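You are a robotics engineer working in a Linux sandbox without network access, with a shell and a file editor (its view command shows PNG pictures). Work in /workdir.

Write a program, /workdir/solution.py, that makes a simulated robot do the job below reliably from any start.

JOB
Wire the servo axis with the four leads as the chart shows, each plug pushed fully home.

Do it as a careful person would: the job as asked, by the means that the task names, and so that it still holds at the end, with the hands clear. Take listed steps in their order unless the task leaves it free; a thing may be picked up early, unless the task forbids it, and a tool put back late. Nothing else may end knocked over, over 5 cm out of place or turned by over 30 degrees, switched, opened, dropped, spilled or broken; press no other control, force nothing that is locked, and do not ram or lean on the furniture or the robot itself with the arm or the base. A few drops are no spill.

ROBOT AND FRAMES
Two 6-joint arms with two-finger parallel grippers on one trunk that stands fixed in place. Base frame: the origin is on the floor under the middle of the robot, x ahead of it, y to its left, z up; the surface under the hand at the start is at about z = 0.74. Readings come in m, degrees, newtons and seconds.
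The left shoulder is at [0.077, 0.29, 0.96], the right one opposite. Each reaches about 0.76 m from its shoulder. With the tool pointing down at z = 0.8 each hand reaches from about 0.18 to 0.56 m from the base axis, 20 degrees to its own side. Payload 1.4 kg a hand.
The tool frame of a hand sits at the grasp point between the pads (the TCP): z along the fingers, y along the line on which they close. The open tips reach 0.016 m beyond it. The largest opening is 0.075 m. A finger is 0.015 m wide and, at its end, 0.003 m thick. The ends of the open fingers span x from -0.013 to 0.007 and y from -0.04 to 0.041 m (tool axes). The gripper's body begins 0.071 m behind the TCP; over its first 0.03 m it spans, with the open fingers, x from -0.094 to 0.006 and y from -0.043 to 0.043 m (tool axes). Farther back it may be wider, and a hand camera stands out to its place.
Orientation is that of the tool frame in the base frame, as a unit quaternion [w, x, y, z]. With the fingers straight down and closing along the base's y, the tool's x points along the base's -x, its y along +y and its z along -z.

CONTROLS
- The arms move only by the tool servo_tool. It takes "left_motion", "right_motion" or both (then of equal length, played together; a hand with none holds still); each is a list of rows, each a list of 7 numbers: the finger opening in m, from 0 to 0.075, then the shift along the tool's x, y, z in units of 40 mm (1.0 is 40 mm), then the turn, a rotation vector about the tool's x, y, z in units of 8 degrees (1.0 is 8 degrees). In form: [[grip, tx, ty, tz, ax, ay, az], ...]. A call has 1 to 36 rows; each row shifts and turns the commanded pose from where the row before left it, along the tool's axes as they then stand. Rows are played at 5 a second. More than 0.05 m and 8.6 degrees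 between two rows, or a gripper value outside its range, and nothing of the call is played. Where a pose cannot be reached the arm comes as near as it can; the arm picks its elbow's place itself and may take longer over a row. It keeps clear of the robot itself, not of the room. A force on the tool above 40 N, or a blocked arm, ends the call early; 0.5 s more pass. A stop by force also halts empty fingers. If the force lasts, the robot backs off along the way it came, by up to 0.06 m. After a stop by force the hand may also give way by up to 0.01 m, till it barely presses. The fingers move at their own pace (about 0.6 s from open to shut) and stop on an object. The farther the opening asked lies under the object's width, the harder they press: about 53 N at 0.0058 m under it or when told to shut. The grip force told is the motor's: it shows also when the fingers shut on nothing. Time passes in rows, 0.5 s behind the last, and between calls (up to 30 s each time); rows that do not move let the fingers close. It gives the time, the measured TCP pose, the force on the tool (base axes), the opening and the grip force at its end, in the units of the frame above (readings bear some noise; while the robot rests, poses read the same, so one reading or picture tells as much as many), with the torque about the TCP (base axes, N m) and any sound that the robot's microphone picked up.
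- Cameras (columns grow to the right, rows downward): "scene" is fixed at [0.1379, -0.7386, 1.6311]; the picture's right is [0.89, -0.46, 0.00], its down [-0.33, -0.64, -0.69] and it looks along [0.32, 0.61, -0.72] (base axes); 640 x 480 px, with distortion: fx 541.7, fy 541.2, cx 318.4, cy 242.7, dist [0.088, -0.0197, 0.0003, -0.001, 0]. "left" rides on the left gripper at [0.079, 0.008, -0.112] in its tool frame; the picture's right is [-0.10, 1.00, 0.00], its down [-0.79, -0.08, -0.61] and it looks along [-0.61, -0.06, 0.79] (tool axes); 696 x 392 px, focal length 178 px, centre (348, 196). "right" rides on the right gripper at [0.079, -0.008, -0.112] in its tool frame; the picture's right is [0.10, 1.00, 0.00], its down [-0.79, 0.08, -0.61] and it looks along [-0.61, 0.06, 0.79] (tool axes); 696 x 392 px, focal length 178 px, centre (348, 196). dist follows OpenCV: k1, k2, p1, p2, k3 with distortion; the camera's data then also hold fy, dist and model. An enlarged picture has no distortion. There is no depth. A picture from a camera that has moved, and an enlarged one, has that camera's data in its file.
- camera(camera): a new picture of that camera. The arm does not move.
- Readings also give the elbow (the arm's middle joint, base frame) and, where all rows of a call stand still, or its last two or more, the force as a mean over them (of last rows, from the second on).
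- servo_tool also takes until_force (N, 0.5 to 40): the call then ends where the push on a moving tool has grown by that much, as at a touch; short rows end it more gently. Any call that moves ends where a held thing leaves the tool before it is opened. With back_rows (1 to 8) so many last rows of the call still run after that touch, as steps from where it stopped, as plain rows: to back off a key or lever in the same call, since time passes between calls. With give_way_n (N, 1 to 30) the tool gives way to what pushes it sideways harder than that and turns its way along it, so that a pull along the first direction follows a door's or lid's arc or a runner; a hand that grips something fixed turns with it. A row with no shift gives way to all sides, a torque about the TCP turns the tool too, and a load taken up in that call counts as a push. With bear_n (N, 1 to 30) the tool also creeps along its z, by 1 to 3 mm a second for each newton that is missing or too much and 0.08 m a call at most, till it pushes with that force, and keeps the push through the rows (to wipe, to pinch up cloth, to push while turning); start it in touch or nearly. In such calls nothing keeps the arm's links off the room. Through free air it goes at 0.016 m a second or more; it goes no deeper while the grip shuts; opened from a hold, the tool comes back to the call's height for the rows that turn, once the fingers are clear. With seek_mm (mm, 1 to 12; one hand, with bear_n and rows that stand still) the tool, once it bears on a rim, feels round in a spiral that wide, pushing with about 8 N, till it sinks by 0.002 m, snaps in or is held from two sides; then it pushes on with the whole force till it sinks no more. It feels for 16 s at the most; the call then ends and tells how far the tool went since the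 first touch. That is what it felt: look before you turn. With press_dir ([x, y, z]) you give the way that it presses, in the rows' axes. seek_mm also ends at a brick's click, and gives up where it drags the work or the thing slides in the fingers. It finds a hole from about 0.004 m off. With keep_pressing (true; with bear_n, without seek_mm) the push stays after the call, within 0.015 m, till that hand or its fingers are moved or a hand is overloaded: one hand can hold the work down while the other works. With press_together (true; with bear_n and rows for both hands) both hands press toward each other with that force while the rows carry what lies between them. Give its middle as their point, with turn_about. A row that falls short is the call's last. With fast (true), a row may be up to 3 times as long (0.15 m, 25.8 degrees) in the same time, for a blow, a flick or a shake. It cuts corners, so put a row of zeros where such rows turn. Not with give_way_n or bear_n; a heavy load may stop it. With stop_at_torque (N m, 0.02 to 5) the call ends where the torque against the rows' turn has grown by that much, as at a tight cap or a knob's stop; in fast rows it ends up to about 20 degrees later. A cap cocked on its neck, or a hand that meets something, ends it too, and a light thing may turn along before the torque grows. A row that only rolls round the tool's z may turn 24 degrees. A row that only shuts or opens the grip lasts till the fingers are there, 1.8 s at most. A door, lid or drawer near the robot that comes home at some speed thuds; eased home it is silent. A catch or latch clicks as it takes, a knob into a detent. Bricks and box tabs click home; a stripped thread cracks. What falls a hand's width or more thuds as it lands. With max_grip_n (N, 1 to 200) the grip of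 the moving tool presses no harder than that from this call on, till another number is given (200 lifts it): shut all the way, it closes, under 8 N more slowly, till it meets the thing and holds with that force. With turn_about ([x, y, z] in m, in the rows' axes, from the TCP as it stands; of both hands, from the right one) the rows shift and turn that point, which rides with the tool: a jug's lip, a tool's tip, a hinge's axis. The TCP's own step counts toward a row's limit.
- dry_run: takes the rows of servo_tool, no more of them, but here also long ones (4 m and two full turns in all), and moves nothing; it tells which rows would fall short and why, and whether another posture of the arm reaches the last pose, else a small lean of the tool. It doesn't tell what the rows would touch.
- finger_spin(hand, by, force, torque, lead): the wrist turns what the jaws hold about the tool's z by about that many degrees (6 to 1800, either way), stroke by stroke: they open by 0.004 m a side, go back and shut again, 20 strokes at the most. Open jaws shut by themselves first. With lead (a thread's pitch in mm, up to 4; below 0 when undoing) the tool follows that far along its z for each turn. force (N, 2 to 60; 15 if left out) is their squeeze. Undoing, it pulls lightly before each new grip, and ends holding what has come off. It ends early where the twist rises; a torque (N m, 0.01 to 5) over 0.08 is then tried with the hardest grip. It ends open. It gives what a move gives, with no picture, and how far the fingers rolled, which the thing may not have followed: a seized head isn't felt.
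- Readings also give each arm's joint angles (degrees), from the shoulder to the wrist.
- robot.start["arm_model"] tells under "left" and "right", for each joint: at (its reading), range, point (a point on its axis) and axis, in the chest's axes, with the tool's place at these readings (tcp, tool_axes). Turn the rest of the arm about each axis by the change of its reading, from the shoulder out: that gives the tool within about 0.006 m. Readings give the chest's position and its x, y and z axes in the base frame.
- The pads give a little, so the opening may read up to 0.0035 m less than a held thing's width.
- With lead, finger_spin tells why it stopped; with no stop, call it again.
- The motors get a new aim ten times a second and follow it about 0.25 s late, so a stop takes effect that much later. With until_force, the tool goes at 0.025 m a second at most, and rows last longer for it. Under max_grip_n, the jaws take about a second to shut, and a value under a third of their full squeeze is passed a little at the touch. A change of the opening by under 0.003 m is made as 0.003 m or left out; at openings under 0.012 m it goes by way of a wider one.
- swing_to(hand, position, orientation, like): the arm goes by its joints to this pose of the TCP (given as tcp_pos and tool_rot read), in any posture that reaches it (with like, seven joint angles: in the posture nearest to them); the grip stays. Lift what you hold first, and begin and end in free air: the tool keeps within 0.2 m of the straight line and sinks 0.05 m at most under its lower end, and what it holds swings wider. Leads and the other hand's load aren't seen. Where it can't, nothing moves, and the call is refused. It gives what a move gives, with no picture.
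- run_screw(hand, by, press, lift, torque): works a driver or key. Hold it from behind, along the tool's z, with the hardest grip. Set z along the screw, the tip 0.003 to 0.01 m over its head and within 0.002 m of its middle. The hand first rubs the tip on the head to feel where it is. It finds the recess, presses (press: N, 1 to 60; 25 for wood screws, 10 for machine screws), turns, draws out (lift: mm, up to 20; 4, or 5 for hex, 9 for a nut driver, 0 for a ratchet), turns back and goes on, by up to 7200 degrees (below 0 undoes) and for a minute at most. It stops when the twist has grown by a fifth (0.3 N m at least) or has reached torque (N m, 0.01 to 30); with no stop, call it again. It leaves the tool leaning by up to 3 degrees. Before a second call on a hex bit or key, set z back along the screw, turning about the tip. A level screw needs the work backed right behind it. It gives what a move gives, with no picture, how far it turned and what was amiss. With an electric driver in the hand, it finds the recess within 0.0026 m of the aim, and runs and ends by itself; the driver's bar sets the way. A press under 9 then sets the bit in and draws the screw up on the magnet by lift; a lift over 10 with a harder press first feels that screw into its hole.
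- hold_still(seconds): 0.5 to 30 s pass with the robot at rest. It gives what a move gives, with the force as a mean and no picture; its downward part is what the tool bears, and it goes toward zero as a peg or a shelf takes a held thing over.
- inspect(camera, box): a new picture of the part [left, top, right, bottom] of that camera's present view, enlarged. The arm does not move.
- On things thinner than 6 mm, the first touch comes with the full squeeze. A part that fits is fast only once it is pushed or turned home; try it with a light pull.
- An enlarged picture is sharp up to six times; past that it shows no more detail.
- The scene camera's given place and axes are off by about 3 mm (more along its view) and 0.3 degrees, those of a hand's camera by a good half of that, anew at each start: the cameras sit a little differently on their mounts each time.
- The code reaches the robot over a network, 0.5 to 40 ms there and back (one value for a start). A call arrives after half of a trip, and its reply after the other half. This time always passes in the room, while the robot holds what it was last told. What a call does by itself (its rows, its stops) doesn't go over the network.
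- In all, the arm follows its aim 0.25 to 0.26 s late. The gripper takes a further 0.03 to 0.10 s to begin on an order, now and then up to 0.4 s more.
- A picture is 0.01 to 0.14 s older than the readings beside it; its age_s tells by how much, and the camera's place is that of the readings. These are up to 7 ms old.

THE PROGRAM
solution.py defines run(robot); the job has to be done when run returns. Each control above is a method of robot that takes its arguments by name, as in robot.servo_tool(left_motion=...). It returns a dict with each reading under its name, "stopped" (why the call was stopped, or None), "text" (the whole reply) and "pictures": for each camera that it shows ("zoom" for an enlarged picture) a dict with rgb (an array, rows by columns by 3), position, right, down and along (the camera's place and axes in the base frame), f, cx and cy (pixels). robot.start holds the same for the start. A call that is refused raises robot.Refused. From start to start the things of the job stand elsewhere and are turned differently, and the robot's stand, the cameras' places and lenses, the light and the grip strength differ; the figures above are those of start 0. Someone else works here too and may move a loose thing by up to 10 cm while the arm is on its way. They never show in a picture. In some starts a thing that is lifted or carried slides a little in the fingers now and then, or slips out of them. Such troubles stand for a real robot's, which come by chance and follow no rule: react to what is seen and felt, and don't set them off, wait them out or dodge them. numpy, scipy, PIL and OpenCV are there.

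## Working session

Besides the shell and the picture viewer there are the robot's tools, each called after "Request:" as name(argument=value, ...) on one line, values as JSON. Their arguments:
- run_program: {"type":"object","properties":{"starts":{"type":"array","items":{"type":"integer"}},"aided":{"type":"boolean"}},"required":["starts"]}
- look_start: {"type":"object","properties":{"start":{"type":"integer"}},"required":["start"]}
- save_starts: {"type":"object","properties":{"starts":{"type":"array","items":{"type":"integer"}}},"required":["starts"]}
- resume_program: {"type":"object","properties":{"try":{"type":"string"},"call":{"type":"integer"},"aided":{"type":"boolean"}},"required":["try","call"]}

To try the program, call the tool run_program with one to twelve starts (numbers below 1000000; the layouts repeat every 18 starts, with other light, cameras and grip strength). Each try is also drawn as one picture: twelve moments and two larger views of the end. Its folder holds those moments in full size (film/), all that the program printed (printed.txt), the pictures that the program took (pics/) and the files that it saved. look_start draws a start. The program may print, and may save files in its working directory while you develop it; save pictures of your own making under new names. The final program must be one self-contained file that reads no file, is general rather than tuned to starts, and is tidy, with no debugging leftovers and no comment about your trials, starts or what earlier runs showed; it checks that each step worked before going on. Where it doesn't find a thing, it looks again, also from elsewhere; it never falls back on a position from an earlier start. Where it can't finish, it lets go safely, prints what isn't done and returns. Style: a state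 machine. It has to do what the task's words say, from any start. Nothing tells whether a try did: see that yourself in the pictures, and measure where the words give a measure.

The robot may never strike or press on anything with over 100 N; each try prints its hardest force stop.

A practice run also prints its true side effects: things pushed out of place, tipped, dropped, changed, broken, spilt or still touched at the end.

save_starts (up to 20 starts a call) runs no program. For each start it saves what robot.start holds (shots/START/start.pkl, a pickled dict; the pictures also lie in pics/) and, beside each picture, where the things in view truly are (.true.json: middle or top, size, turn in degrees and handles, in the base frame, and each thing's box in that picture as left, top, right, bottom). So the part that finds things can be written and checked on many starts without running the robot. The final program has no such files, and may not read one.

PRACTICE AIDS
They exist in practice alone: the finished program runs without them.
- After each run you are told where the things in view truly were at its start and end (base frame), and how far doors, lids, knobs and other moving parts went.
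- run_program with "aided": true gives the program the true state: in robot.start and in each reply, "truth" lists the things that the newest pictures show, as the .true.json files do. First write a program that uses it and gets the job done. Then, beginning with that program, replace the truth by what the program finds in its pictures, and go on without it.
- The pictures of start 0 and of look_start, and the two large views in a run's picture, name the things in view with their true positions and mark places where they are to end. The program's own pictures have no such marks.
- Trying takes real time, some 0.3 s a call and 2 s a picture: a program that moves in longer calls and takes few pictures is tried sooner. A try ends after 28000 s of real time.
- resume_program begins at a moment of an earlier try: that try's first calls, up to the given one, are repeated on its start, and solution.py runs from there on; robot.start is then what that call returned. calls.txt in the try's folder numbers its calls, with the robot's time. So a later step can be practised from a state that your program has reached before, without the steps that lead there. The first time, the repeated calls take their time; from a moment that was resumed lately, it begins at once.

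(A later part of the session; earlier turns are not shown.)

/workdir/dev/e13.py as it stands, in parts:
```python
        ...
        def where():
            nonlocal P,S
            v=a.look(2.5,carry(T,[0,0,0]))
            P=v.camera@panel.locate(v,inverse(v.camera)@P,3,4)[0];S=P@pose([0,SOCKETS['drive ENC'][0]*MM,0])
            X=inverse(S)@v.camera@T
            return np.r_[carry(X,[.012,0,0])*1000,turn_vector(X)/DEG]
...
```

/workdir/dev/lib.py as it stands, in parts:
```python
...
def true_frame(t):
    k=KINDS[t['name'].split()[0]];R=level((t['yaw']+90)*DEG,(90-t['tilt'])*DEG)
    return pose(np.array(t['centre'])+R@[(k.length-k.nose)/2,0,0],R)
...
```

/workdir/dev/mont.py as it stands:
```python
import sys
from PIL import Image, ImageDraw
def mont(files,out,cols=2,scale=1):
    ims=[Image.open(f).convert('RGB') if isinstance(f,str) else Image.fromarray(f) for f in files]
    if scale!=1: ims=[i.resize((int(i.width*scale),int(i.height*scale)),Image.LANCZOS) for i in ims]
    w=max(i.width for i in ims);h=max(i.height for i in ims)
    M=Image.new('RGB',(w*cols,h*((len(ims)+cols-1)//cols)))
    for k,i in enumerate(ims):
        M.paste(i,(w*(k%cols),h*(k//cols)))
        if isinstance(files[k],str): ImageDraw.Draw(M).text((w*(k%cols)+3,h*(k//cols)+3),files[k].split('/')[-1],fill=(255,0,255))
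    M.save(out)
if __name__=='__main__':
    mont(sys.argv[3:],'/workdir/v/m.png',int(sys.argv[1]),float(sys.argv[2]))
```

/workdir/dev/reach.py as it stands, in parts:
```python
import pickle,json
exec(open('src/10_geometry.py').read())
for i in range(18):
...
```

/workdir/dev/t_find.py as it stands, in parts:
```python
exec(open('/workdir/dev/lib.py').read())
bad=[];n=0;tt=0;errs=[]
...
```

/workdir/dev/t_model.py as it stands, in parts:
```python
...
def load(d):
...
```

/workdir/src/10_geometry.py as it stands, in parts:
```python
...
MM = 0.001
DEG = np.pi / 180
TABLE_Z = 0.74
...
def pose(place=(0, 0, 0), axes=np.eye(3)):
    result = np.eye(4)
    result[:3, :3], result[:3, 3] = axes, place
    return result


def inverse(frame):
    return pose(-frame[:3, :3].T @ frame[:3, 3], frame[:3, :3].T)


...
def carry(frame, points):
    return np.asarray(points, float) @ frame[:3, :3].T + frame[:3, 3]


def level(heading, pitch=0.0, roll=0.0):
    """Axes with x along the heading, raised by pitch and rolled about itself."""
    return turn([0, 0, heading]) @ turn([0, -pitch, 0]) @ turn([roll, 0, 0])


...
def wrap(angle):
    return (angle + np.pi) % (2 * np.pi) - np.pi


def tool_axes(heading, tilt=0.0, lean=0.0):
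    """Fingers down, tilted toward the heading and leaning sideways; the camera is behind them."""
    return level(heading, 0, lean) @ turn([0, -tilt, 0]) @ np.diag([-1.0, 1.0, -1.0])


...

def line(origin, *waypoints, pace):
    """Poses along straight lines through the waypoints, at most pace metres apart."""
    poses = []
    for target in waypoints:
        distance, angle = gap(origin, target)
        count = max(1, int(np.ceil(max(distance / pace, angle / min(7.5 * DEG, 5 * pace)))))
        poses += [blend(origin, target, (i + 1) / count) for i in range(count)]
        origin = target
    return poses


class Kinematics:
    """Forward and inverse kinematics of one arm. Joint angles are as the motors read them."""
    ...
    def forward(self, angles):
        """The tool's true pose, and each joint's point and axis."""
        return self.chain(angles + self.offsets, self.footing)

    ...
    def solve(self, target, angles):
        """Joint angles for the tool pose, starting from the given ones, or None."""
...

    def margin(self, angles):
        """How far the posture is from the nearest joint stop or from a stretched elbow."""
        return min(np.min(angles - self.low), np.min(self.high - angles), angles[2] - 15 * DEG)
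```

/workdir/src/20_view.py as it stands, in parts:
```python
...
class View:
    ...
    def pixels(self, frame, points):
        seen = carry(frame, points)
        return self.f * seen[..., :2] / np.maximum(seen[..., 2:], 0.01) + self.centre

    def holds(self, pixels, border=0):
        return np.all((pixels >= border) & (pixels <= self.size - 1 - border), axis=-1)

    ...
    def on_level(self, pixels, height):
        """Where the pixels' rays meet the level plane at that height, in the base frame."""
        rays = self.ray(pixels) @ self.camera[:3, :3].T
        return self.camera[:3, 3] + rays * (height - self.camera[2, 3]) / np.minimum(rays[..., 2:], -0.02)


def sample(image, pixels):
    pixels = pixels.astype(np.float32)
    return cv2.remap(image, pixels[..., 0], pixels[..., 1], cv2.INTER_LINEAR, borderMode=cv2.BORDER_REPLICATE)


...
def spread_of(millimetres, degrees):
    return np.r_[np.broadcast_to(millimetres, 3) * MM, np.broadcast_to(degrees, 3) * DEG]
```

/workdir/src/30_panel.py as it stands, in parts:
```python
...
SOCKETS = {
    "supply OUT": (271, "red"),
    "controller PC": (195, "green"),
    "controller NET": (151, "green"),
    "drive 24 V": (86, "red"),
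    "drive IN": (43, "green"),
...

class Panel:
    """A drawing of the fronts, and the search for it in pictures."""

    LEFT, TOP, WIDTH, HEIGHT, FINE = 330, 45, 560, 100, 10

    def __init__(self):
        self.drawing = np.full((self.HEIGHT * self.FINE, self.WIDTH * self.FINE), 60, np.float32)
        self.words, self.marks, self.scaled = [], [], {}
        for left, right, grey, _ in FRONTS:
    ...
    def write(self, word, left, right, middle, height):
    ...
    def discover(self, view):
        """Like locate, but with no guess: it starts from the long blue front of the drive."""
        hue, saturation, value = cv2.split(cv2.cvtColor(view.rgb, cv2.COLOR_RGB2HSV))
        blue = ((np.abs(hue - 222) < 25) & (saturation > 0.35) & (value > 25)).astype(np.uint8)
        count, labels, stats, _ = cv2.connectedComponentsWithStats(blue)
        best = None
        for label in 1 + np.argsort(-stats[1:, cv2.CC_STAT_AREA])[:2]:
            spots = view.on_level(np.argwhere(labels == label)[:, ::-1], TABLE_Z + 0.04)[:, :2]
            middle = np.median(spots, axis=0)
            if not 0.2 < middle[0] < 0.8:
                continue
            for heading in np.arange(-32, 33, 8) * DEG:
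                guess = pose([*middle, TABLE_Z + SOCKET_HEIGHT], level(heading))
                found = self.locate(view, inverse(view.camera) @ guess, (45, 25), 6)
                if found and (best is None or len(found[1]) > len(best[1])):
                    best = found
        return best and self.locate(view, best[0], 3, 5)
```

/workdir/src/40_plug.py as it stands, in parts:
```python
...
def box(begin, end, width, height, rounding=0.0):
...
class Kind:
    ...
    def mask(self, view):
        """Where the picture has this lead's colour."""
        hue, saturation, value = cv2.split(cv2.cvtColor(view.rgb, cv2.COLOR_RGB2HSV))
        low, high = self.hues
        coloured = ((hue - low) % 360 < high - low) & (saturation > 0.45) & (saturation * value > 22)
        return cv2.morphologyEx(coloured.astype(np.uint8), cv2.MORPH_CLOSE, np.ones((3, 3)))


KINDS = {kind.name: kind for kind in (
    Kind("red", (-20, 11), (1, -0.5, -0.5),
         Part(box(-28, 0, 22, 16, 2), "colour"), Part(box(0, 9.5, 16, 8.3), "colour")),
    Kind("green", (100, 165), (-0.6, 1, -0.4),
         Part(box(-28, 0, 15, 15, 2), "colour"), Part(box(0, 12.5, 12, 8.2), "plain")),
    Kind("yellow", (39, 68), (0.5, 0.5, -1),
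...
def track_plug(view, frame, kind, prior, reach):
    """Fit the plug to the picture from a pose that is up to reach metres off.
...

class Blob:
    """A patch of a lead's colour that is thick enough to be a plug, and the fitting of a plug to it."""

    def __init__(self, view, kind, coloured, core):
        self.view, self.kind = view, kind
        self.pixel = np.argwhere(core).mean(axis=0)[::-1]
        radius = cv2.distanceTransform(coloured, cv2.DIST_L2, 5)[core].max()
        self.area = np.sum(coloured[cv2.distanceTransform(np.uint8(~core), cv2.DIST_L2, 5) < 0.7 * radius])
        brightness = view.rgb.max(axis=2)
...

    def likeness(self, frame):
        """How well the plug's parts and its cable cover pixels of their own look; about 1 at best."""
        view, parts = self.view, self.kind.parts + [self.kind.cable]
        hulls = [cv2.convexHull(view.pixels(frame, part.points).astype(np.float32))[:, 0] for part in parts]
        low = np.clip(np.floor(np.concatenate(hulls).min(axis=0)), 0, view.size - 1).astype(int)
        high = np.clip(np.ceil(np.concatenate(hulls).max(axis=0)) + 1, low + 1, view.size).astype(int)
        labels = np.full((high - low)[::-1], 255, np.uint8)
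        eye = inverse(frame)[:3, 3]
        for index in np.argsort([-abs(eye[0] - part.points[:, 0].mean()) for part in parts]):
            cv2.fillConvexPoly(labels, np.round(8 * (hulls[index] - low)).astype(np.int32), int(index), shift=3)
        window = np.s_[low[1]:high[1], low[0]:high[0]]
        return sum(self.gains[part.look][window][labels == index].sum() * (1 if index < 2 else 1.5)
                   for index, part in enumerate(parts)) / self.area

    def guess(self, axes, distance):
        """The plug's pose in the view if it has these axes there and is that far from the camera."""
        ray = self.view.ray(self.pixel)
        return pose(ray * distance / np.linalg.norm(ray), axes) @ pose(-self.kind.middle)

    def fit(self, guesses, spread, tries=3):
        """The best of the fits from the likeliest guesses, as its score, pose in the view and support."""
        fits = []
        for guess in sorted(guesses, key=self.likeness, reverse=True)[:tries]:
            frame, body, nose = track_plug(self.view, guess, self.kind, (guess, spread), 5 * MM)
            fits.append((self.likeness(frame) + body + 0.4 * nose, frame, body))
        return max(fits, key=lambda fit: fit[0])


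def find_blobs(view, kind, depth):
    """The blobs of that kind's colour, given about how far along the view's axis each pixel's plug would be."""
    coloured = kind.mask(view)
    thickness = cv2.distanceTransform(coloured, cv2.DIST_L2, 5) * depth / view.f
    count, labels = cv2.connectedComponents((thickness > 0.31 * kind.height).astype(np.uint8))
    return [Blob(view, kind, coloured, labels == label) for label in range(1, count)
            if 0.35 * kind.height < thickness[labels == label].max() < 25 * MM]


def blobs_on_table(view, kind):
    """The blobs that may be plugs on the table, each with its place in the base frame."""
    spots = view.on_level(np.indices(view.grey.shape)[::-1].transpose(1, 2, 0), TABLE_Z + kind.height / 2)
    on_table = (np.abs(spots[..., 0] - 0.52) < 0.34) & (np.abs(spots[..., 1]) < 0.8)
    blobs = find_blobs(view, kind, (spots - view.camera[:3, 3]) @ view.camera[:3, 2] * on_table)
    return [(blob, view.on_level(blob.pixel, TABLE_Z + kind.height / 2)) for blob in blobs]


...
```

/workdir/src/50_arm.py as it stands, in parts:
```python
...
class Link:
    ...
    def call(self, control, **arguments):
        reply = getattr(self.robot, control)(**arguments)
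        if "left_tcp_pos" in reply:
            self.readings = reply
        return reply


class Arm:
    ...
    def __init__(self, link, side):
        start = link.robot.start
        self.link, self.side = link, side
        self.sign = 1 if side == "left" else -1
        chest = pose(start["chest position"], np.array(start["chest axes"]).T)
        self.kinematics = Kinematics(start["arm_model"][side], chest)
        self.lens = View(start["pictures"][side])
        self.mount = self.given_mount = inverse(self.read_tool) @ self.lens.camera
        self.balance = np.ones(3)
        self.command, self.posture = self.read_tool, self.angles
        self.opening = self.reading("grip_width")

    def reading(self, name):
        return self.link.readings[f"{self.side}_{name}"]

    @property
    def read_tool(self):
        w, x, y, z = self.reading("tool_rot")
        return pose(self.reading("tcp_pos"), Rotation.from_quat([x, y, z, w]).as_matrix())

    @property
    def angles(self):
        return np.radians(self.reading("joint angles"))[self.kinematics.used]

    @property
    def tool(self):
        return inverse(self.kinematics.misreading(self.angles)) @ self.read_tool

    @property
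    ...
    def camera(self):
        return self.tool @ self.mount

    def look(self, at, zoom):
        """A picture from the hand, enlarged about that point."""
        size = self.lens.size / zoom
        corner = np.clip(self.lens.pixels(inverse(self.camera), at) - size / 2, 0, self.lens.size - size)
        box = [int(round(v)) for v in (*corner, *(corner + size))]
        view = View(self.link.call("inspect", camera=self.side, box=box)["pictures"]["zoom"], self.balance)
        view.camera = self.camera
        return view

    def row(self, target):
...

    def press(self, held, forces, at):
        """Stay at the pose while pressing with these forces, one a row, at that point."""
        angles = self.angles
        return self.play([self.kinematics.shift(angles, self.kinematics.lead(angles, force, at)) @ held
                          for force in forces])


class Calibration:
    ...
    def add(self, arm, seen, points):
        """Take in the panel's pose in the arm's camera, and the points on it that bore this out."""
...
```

View /workdir/v/a.png

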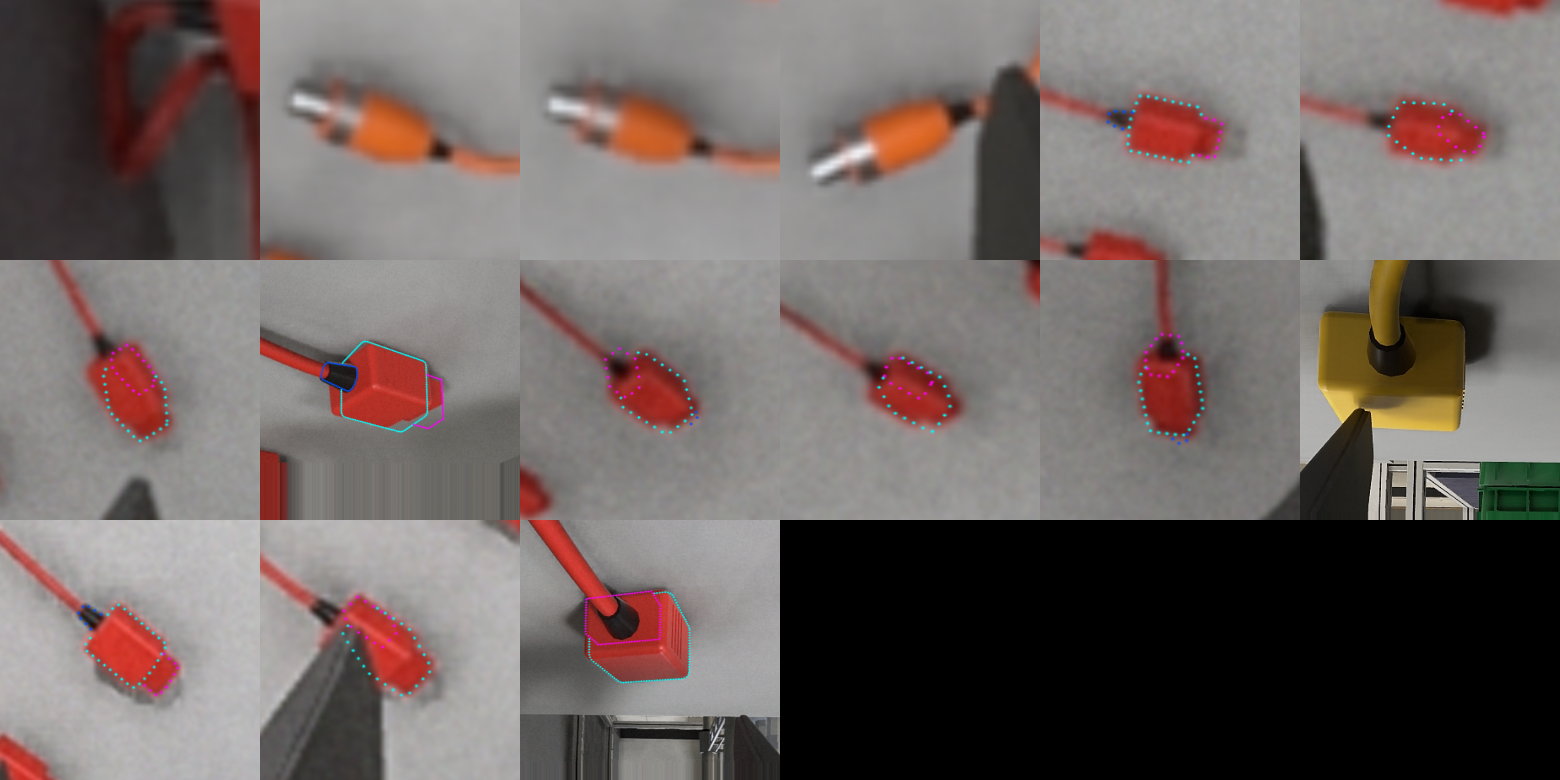

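```bash
cd /workdir && python3 - <<'E'
s=open('src/40_plug.py').read()
a=s.index('class Blob:');b=s.index('    def likeness')
s=s[:a]+'''def hull_of(pixels):
    """The centre and area of the pixels' convex hull."""
    moments = cv2.moments(cv2.convexHull(pixels.astype(np.float32)))
    area = max(moments["m00"], 1.0)
    return np.array([moments["m10"], moments["m01"]]) / area, area


class Blob:
    """A patch of a lead's colour that is thick enough to be a plug, and the fitting of a plug to it."""

    def __init__(self, view, kind, coloured, patch):
        self.view, self.kind = view, kind
        self.pixel, self.area = hull_of(np.argwhere(patch)[:, ::-1])
        brightness = view.rgb.max(axis=2)
        dark = brightness < 0.4 * np.percentile(brightness[patch], 70)
        own = (coloured > 0) & ~dark
        self.gains = {"colour": 2.0 * own - 1 - dark, "black": 2.0 * dark - 1 - own, "plain": -1.0 * own}

'''+s[b:]
a=s.index('    def guess(');b=s.index('    def fit(')
s=s[:a]+'''    def guess(self, axes, distance):
        """The plug's pose in the view if it has these axes there and is about that far from the camera."""
        ray = self.view.ray(self.pixel)
        frame = pose(ray * distance / np.linalg.norm(ray), axes) @ pose(-self.kind.middle)
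        points = np.concatenate([part.points for part in self.kind.parts if part.look == "colour"])
        centre, area = hull_of(self.view.pixels(frame, points))
        middle = carry(frame, self.kind.middle)
        frame[:3, 3] += (ray - self.view.ray(centre)) * middle[2]
        frame[:3, 3] += middle * (np.clip(np.sqrt(area / self.area), 0.92, 1.05) - 1)
        return frame

'''+s[b:]
a=s.index('def find_blobs');b=s.index('def blobs_on_table')
s=s[:a]+'''def inside_by(mask):
    return cv2.distanceTransform(mask.astype(np.uint8), cv2.DIST_L2, 5)


def find_blobs(view, kind, depth):
    """The blobs of that kind's colour, given about how far along the view's axis each pixel's plug would be."""
    coloured, pixel_size = kind.mask(view), depth / view.f
    if not coloured.any():
        return []
    enclosed = inside_by(inside_by(coloured == 0) * pixel_size < 4.5 * MM) * pixel_size > 4.5 * MM
    sleeve = enclosed & (view.rgb.max(axis=2) < 0.5 * np.median(view.rgb[coloured > 0].max(axis=1)))
    thickness = inside_by((coloured > 0) | sleeve) * pixel_size
    count, labels = cv2.connectedComponents((thickness > 0.3 * kind.height).astype(np.uint8))
    cores = [core for core in (labels == label for label in range(1, count))
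             if 0.36 * kind.height < thickness[core].max() < 25 * MM]
    return [Blob(view, kind, coloured, (thickness > 0) & (inside_by(~core) * pixel_size < 0.4 * kind.height))
            for core in cores]


'''+s[b:]
open('src/40_plug.py','w').write(s)
E
export OMP_NUM_THREADS=1; time python3 dev/t_find.py runs/017_*
```

```text
017_start0 over red none
017_start0 over orange True [15. -5. -1.]
017_start13 over red True [18. 19.  5.]
017_start13 over red True [53. 28.  0.]
017_start13 over red True [10. 19. 93.]
017_start13 over red True [21. 25. 90.]
017_start13 over yellow True [ -7.  17. -43.]
017_start13 plug yellow True [-92.  -1.   1.]
017_start4 over red True [140.  25. -38.]
017_start4 over red True [158.   6.  -1.]
017_start4 over green none
017_start9 over red True [ 3.  7. 98.]
017_start9 over red none
88 13 0.16449301622130655
real	0m15.805s
user	0m15.504s
sys	0m0.412s
```

View /workdir/v/a.png

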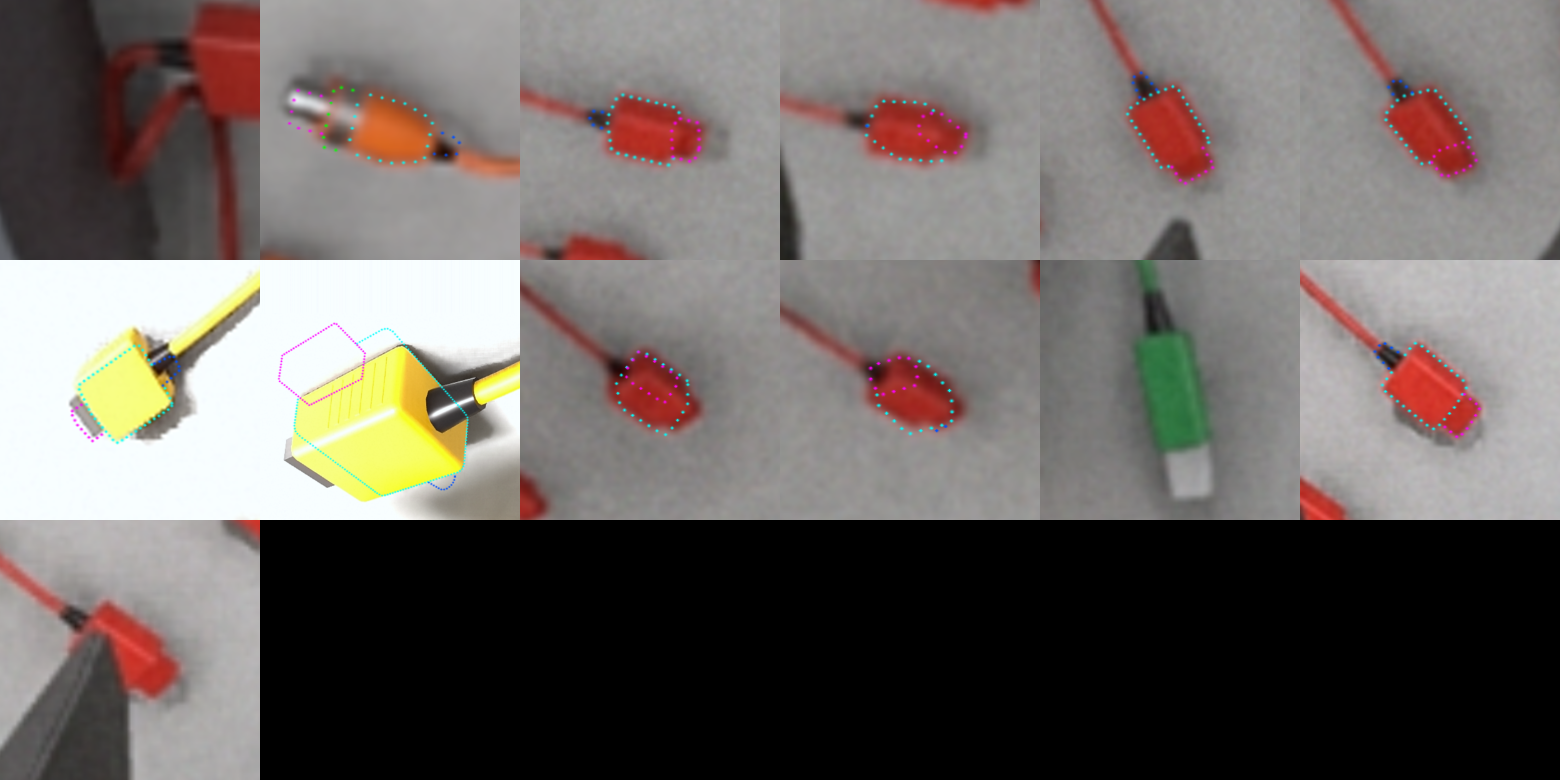

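```bash
cd /workdir && python3 - <<'E'
s=open('src/40_plug.py').read()
s=s.replace("""        coloured = ((hue - low) % 360 < high - low) & (saturation > 0.45) & (saturation * value > 22)
""","""        vivid = (saturation > np.interp(value, (215, 245), (0.45, 0.22))) & (saturation * value > 22)
        coloured = ((hue - low) % 360 < high - low) & vivid
""")
s+='''

def held_plug(view, kind, expected):
    """The pose in the view of the plug between the fingers, which may have slid from the expected one."""
    spread = spread_of(4, (2, 8, 2))
    frame, support, _ = track_plug(view, expected, kind, (expected, spread), 4 * MM)
    if support > 0.8:
        return frame
    middle = carry(expected, kind.middle)
    for blob in find_blobs(view, kind, middle[2]):
        guesses = [blob.guess(expected[:3, :3] @ level(0, pitch * DEG), np.linalg.norm(middle))
                   for pitch in range(-60, 61, 10)]
        _, fitted, borne = blob.fit(guesses, spread)
        if borne > support and np.linalg.norm(carry(fitted, kind.middle) - middle) < 25 * MM:
            frame, support = fitted, borne
    return frame if support > 0.6 else None


def upright(plug, kind):
    """The plug's frame, rolled by quarter turns so that z points up, and whether the plug lies on its side."""
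    roll = np.arctan2(plug[2, 1], plug[2, 2])
    if kind.is_round:
        return plug @ pose(axes=level(0, 0, -roll)), False
    quarters = round(roll / (90 * DEG))
    return plug @ pose(axes=level(0, 0, -quarters * 90 * DEG)), quarters % 2 == 1
'''
open('src/40_plug.py','w').write(s)

s=open('src/10_geometry.py').read()
a=s.index('    def margin(')
s=s[:a]+'''    def posture(self, target):
        """Joint angles for the tool pose, wherever the arm stands now, or None."""
        bearing, known = (np.arctan2(*(point - self.points[0])[1::-1]) for point in (target[:3, 3], self.points[3]))
        base = self.zero[0] + self.axes[0, 2] * wrap(bearing - known)
        return self.solve(target, np.r_[base, np.radians([30, 90, 50, 90, 0])])

    def margin(self, angles):
        """How far the posture is from the nearest joint stop and from a stretched or folded elbow."""
        return min(np.min(angles - self.low), np.min(self.high - angles), angles[2] - 12 * DEG, 165 * DEG - angles[2])
'''
s=s.replace('''def line(origin''','''def raised(frame, height):
    return pose([0, 0, height]) @ frame


def line(origin''')
open('src/10_geometry.py','w').write(s)

s=open('src/30_panel.py').read()
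s=s.replace('''        hue, saturation, value = cv2.split(cv2.cvtColor(view.rgb, cv2.COLOR_RGB2HSV))
        blue = ((np.abs(hue - 222) < 25) & (saturation > 0.35) & (value > 25)).astype(np.uint8)
        count, labels, stats, _ = cv2.connectedComponentsWithStats(blue)
        best = None
        for label in 1 + np.argsort(-stats[1:, cv2.CC_STAT_AREA])[:2]:
            spots = view.on_level(np.argwhere(labels == label)[:, ::-1], TABLE_Z + 0.04)[:, :2]
            middle = np.median(spots, axis=0)
''','''        best = None
        for pixels in blue_patches(view)[:2]:
            middle = np.median(view.on_level(pixels, TABLE_Z + 0.04)[:, :2], axis=0)
''')
s=s.replace('''class Panel:''','''def blue_patches(view):
    """The pixels of the picture's largest blue patches."""
    hue, saturation, value = cv2.split(cv2.cvtColor(view.rgb, cv2.COLOR_RGB2HSV))
    blue = ((np.abs(hue - 218) < 28) & (saturation > 0.3) & (value > 25)).astype(np.uint8)
    _, labels, stats, _ = cv2.connectedComponentsWithStats(blue)
    return [np.argwhere(labels == label)[:, ::-1] for label in 1 + np.argsort(-stats[1:, cv2.CC_STAT_AREA])[:4]]


class Panel:''')
open('src/30_panel.py','w').write(s)
E
cat > src/42_chart.py <<'E'


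# ---------------------------------------------------------------- the chart
# Its frame has y to the left and z up the leaning sheet, with the origin in the middle of the
# bottom edge. The drive is drawn as a blue field, and a wire leaves each used socket downward.

CHART_LEAN = 28 * DEG
CHART_FIELD = np.array([(0, 58, 201), (0, -119, 201), (0, -119, 129), (0, 58, 129)]) * MM
CHART_SOCKETS = dict(zip(SOCKETS, np.array([175, 124, 87, 43, 7, -29, -64, -100, -143, -185]) * MM))


def find_chart(view):
    """The chart's pose in the base frame and the sockets that it gives each lead, or None."""
    def frame_of(values):
        return pose([*values[:2], TABLE_Z], level(values[2], -CHART_LEAN))

    for pixels in blue_patches(view):
        ring = cv2.convexHull(pixels.astype(np.float32))
        corners = cv2.approxPolyDP(ring, 0.025 * cv2.arcLength(ring, True), True)[:, 0]
        if len(corners) != 4 or not view.holds(corners, 2).all():
            continue
        spots = view.on_level(corners, TABLE_Z + 0.145)
        start = [*spots[:, :2].mean(axis=0), 0]
        fits = [least_squares(lambda values: (view.pixels(inverse(view.camera) @ frame_of(values), CHART_FIELD)
                                              - np.roll(corners[::way], shift, 0)).ravel(), start, max_nfev=20)
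                for way in (1, -1) for shift in range(4)]
        fit = min(fits, key=lambda fit: fit.cost)
        if np.abs(fit.fun).max() < 0.015 * cv2.arcLength(ring, True) and abs(fit.x[2]) < 45 * DEG:
            wiring = read_chart(view, frame_of(fit.x))
            return wiring and (frame_of(fit.x), wiring)
    return None


def read_chart(view, chart):
    """For each lead, the two fitting sockets under which the chart has most of its colour."""
    strip = np.stack(np.meshgrid(0, np.arange(-14, 15), np.arange(112, 124)), -1)[:, 0] * MM
    wiring = {}
    for name, kind in KINDS.items():
        tints = {socket: np.max(sample(view.rgb @ kind.tint, view.pixels(
            inverse(view.camera) @ chart, strip + [0, CHART_SOCKETS[socket], 0])).mean(axis=1))
            for socket, (_, colour) in SOCKETS.items() if colour == name}
        ranked = sorted(tints, key=tints.get, reverse=True)
        if len(ranked) > 2 and tints[ranked[1]] < tints[ranked[2]] + 15:
            return None
        wiring[name] = ranked[:2]
    return wiring
E
cat > src/45_room.py <<'E'


# ---------------------------------------------------------------- the room

def hand_balls(opening):
    """The gripper and its camera as balls in the tool frame; the radii allow for the pose's errors."""
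    balls = [(x, y, z, 0) for x in np.linspace(-94, 6, 5) for y in (-43, -20, 20, 43) for z in (-62, -101)]
    balls += [(-44, 0, -130, 30), (20, 0, -122, 10), (50, 0, -122, 10), (88, -8, -124, 18), (88, 8, -124, 18)]
    for z in (16, 8, 0, -10, -20, -33, -47, -60):
        front, thickness = np.interp(z, (-47, 16), (-94, -6)), np.interp(z, (-55, 16), (24, 3))
        balls += [(x, side * (opening / 2 / MM + y), z, 0) for x in np.linspace(front, 6.5, 2 + int(-front // 25))
                  for y in (0, thickness) for side in (-1, 1)]
    balls = np.array(balls) * MM
    return balls[:, :3], balls[:, 3] + 1.5 * MM + 0.04 * np.linalg.norm(balls[:, :3] - [0, 0, 0.016], axis=1)


class Room:
    """The table, and the boxes that the hands keep clear of."""

    def __init__(self):
        self.boxes, self.hands = {}, {}
        self.put("robot's deck", np.eye(4), (-0.3, -0.6, 0.5), (0.15, 0.6, 0.88))
        self.put("robot's trunk", np.eye(4), (-0.3, -0.4, 0.5), (0.12, 0.4, 1.7))

    def put(self, name, frame, low, high):
        self.boxes[name] = inverse(frame), np.add(high, low) / 2, np.subtract(high, low) / 2

    def drop(self, prefix):
        self.boxes = {name: value for name, value in self.boxes.items() if not name.startswith(prefix)}

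    def distances(self, points):
        """How far each point is outside the nearest box."""
        frames, middles, halves = (np.array(values) for values in zip(*self.boxes.values()))
        local = points @ frames[:, :3, :3].transpose(0, 2, 1) + (frames[:, :3, 3] - middles)[:, None]
        beyond = np.abs(local) - halves[:, None]
        return np.min(np.linalg.norm(np.maximum(beyond, 0), axis=2) + np.minimum(beyond.max(axis=2), 0), axis=0)

    def clearance(self, tool, opening, load=()):
        """How far the hand and the points that it carries are from the boxes, and the hand from the table."""
        if opening not in self.hands:
            self.hands[opening] = hand_balls(opening)
        centres, radii = self.hands[opening]
        points = carry(tool, centres)
        above = np.where(centres[:, 2] > -0.025, 1.0, points[:, 2] - TABLE_Z)
        least = np.min(np.minimum(self.distances(points), above) - radii)
        return min(least, self.distances(carry(tool, load)).min() - 3 * MM) if len(load) else least

    def wrist_clearance(self, kinematics, angles):
        joints = kinematics.forward(angles)[1]
        return self.distances(np.r_[joints[3:], [0.7 * joints[3] + 0.3 * joints[2]]]).min() - 0.055

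    def hides(self, eye, point):
        return self.distances(np.linspace(eye, point, 80)[:-2]).min() < 0
E
cat > src/60_plan.py <<'E'


# ---------------------------------------------------------------- planning

TRAVEL_Z = TABLE_Z + 0.1
HOVER = 0.035


def freedom(room, arm, target, opening):
    """How much room the arm has at the pose: above 1 is ample, under 0 it cannot be there."""
    clear = room.clearance(target, opening)
    angles = arm.kinematics.posture(target) if clear > 0 else None
    if angles is None:
        return -1.0
    return min(min(clear, room.wrist_clearance(arm.kinematics, angles)) / (8 * MM),
               (arm.kinematics.margin(angles) - 3 * DEG) / (8 * DEG))


def route(room, arm, goal, load=(), lowest=TRAVEL_Z, pace=0.035):
    """Poses, one a row, that take the hand clear of everything to the goal; None if there are none."""
    kinematics, start = arm.kinematics, arm.aim
    least = min(8 * MM, *(room.clearance(end, arm.span, load) - 2 * MM for end in (start, goal)))
    margin = min(2 * DEG, kinematics.margin(arm.posture) - 0.5 * DEG)

    def passable(poses):
        angles = arm.posture
        for target in poses:
            angles = kinematics.solve(target, angles)
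            if (angles is None or kinematics.margin(angles) < margin or room.clearance(target, arm.span, load) < least
                    or room.wrist_clearance(kinematics, angles) < min(least, 0)):
                return False
        return True

    def lifted(frame, height, drawn_in):
        rise = max(height - frame[2, 3], 0)
        toward = (kinematics.points[0] - frame[:3, 3]) * (1, 1, 0)
        return pose(drawn_in * rise * toward / np.linalg.norm(toward)) @ raised(frame, rise)

    def swing(first, second):
        ends = [kinematics.posture(end) for end in (first, second)]
        if ends[0] is None or ends[1] is None:
            return None
        count = 2 + int(np.abs(ends[1] - ends[0]).max() / (3 * DEG))
        return [kinematics.forward(angles)[0] for angles in np.linspace(*ends, count)]

    for height in lowest + np.array([0, 0.04, 0.08, 0.14]):
        for drawn_in in (0, 0.6):
            first, second = lifted(start, height, drawn_in), lifted(goal, height, drawn_in)
            poses = line(start, first, second, goal, pace=pace)
            if passable(poses):
                return poses
            between = swing(first, second)
            if between and passable(poses := line(start, *between, goal, pace=pace)):
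                return poses
    return None


class Grasp:
    """A way to take a plug by its sides. Tilted far enough toward the nose, the hand can plug it in."""

    TILTS = (46, 42, 25, 10, -5, -20)

    def __init__(self, kind, on_side, tilt, lean=0, yaw=0, backward=False, play=18):
        self.kind, self.on_side, self.manner = kind, on_side, (tilt, lean, yaw, backward, play)
        self.width, height = (kind.height, kind.width) if on_side else (kind.width, kind.height)
        self.direct = tilt > 40 and not backward and not on_side
        self.cost = 3 * (not self.direct) + backward + abs(lean) / 20 + abs(yaw) / 25 + (18 - play) / 10
        self.cost += (46 - tilt) / 15 if self.direct else abs(tilt - 10) / 60
        tilt, lean, yaw = np.radians([tilt, lean, yaw])
        self.opening = round(self.width + (play + 24 * abs(np.sin(yaw)) + 10 * abs(np.sin(lean))) * MM, 3)
        tip = [-19.5 * MM if self.direct else -kind.length / 2, 0,
               (2.5 + 6 * abs(np.sin(tilt))) * MM + self.opening / 2.5 * abs(np.sin(lean)) - height / 2]
        self.tool, self.held = (
            pose(tip, tool_axes(yaw * share + np.pi * backward, tilt, lean * share)) @ pose([0, 0, -0.016])
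            for share in (1, 0))

    @classmethod
    def all(cls, kind, on_side):
        return sorted((cls(kind, on_side, tilt, lean, yaw, backward, play)
                       for tilt in cls.TILTS for lean in (0, -12, 12, -24, 24) for yaw in (0, -14, 14, -28, 28)
                       for backward in (False, True) for play in (18, 10)), key=lambda grasp: grasp.cost)


def best_grasp(room, arm, plug, grasps):
    """Of the grasps, sorted by cost, the one that is cheapest when a lack of room is counted in too."""
    best = (np.inf, None)
    for grasp in grasps:
        if grasp.cost >= best[0]:
            break
        tool = plug @ grasp.tool
        free = freedom(room, arm, tool, grasp.opening)
        if free > 0:
            free = min(free, freedom(room, arm, raised(tool, HOVER), grasp.opening), 1)
        if free > 0 and grasp.cost + 2 * (1 - free) < best[0]:
            best = (grasp.cost + 2 * (1 - free), grasp)
    return best


def vantage(room, arm, point, distance, headings):
    """Tool poses from which the hand's camera sees the point from above, past the fingers."""
    sight = arm.mount @ pose(distance * np.array([0, -np.sin(22 * DEG), np.cos(22 * DEG)]))
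    for heading in headings:
        for tilt in np.radians([15, 30, 45]):
            axes = tool_axes(heading, tilt)
            target = pose(point - axes @ sight[:3, 3], axes)
            if freedom(room, arm, target, 0.0) > 0.5 and not room.hides((target @ arm.mount)[:3, 3], point):
                yield target
                break
E
python3 - <<'E'
s=open('/workdir/src/50_arm.py').read()
s=s.replace('''    def look(self, at, zoom):''','''    @property
    def span(self):
        """How far apart the fingers are or are about to be."""
        return round(max(self.opening, self.reading("grip_width")), 3)

    def look(self, at, zoom):''')
s=s.replace('''    def press(self, held''','''    def can_follow(self, poses):
        """Whether the robot finds the way through these poses in reach and clear of itself."""
        command, posture = self.command, self.posture
        rows = [self.row(target) for target in poses[:36]]
        self.command, self.posture = command, posture
        return "fall short" not in self.link.call("dry_run", **{f"{self.side}_motion": rows})["text"]

    def press(self, held''')
open('/workdir/src/50_arm.py','w').write(s)
E
cat > dev/t_plan.py <<'E'
exec(open('/workdir/dev/lib.py').read())
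exec(open('/workdir/src/60_plan.py').read())
L=pickle.load(open('dev/layouts.pkl','rb'))
class A: pass
for k,l in L.items():
    s=l['start'];room=Room();P=pose([.475 if l['panel'][0]<.5 else .525,l['panel'][1],.785])
    for n,(left,right,depth,top) in enumerate(((308,234,112,35),(220,126,102,35),(112,-112,122,45),(-126,-210,135,42))):
        room.put(f'd{n}',P,np.array([0,right,-45])*MM,np.array([depth,left,top])*MM)
    c=[t for t in l['things'] if 'chart' in t['name']]
    C=pose([*c[0]['centre'][:2],.74],level((c[0]['yaw']+90)*DEG))@pose([-.095,0,0],level(0,-CHART_LEAN)) if c else pose([.66,P[1,3]+.03,.74],level(0,-CHART_LEAN))
    room.put('chart',C,(-.015,-.225,-.02),(.2,.225,.315))
    out=[];t0=time.time()
    for name,kind in KINDS.items():
        a=A();side='left' if name in('red','green') else 'right';a.kinematics=Kinematics(s['arm_model'][side],pose(s['chest position']))
        r=[best_grasp(room,a,true_frame(t),Grasp.all(kind,False)) for t in l['things'] if t['name']==name+' plug']
        c,g=min(r,key=lambda x:x[0]);out.append(f"{name[0]} {c:.1f} {g and g.manner}".replace(', False','').replace(' ',''))
    print(k,' '.join(out),round(time.time()-t0,1))
E
export OMP_NUM_THREADS=1; python3 dev/t_plan.py
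```

```text
0 r3.0(10,0,0,18) g0.0(46,0,0,18) y0.6(46,0,14,18) o3.9(-5,12,0,18) 1.4
1 r0.0(46,0,0,18) g3.2(-5,0,0,18) y0.0(46,0,0,18) o3.6(10,12,0,18) 0.7
2 r1.1(46,0,-28,18) g1.2(46,0,-28,18) y0.3(42,0,0,18) o0.0(46,0,0,18) 0.4
3 r2.3(46,-24,-28,18) g0.0(46,0,0,18) y0.0(46,0,0,18) o1.7(46,12,28,18) 0.8
4 r0.0(46,0,0,18) g0.0(46,0,0,18) y0.0(46,0,0,18) o1.7(46,12,28,18) 0.4
5 r2.6(42,-24,-28,18) g0.3(42,0,0,18) y0.8(42,0,14,18) o2.8(42,24,28,18) 0.5
6 r1.8(46,-24,-14,18) g0.6(46,0,-14,18) y0.0(46,0,0,18) o4.7(10,24,0,18) 3.0
7 r3.6(10,-12,0,18) g0.0(46,0,0,18) y0.8(42,0,14,18) o2.0(42,24,-14,18) 0.7
8 r0.6(46,0,-14,18) g0.0(46,0,0,18) y0.0(46,0,0,18) o4.2(10,24,0,18) 1.2
9 r1.1(46,0,-28,18) g1.1(46,0,-28,18) y0.0(46,0,0,18) o1.1(46,0,28,18) 0.5
10 r0.0(46,0,0,18) g0.0(46,0,0,18) y0.0(46,0,0,18) o0.0(46,0,0,18) 0.3
11 r0.0(46,0,0,18) g0.0(46,0,0,18) y0.0(46,0,0,18) o3.0(10,0,0,18) 0.4
12 r2.1(42,-24,0,18) g0.4(46,0,0,18) y1.1(46,0,28,18) o0.8(42,0,14,18) 1.0
13 r0.2(46,0,0,18) g3.0(42,12,-28,18) y0.0(46,0,0,18) o3.0(10,0,0,18) 0.7
14 r3.5(-20,0,0,18) g0.6(46,0,-14,18) y0.0(46,0,0,18) o1.8(46,12,28,18) 0.6
15 r2.4(46,-12,0,18) g1.1(46,0,-28,18) y0.0(46,0,0,18) o1.1(46,0,28,18) 0.8
16 r1.2(46,-24,0,18) g0.6(46,0,-14,18) y0.0(46,0,0,18) o2.0(42,24,14,18) 0.5
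17 r1.1(46,0,-28,18) g2.9(42,12,-28,18) y0.3(42,0,0,18) o1.7(46,12,28,18) 1.4
```

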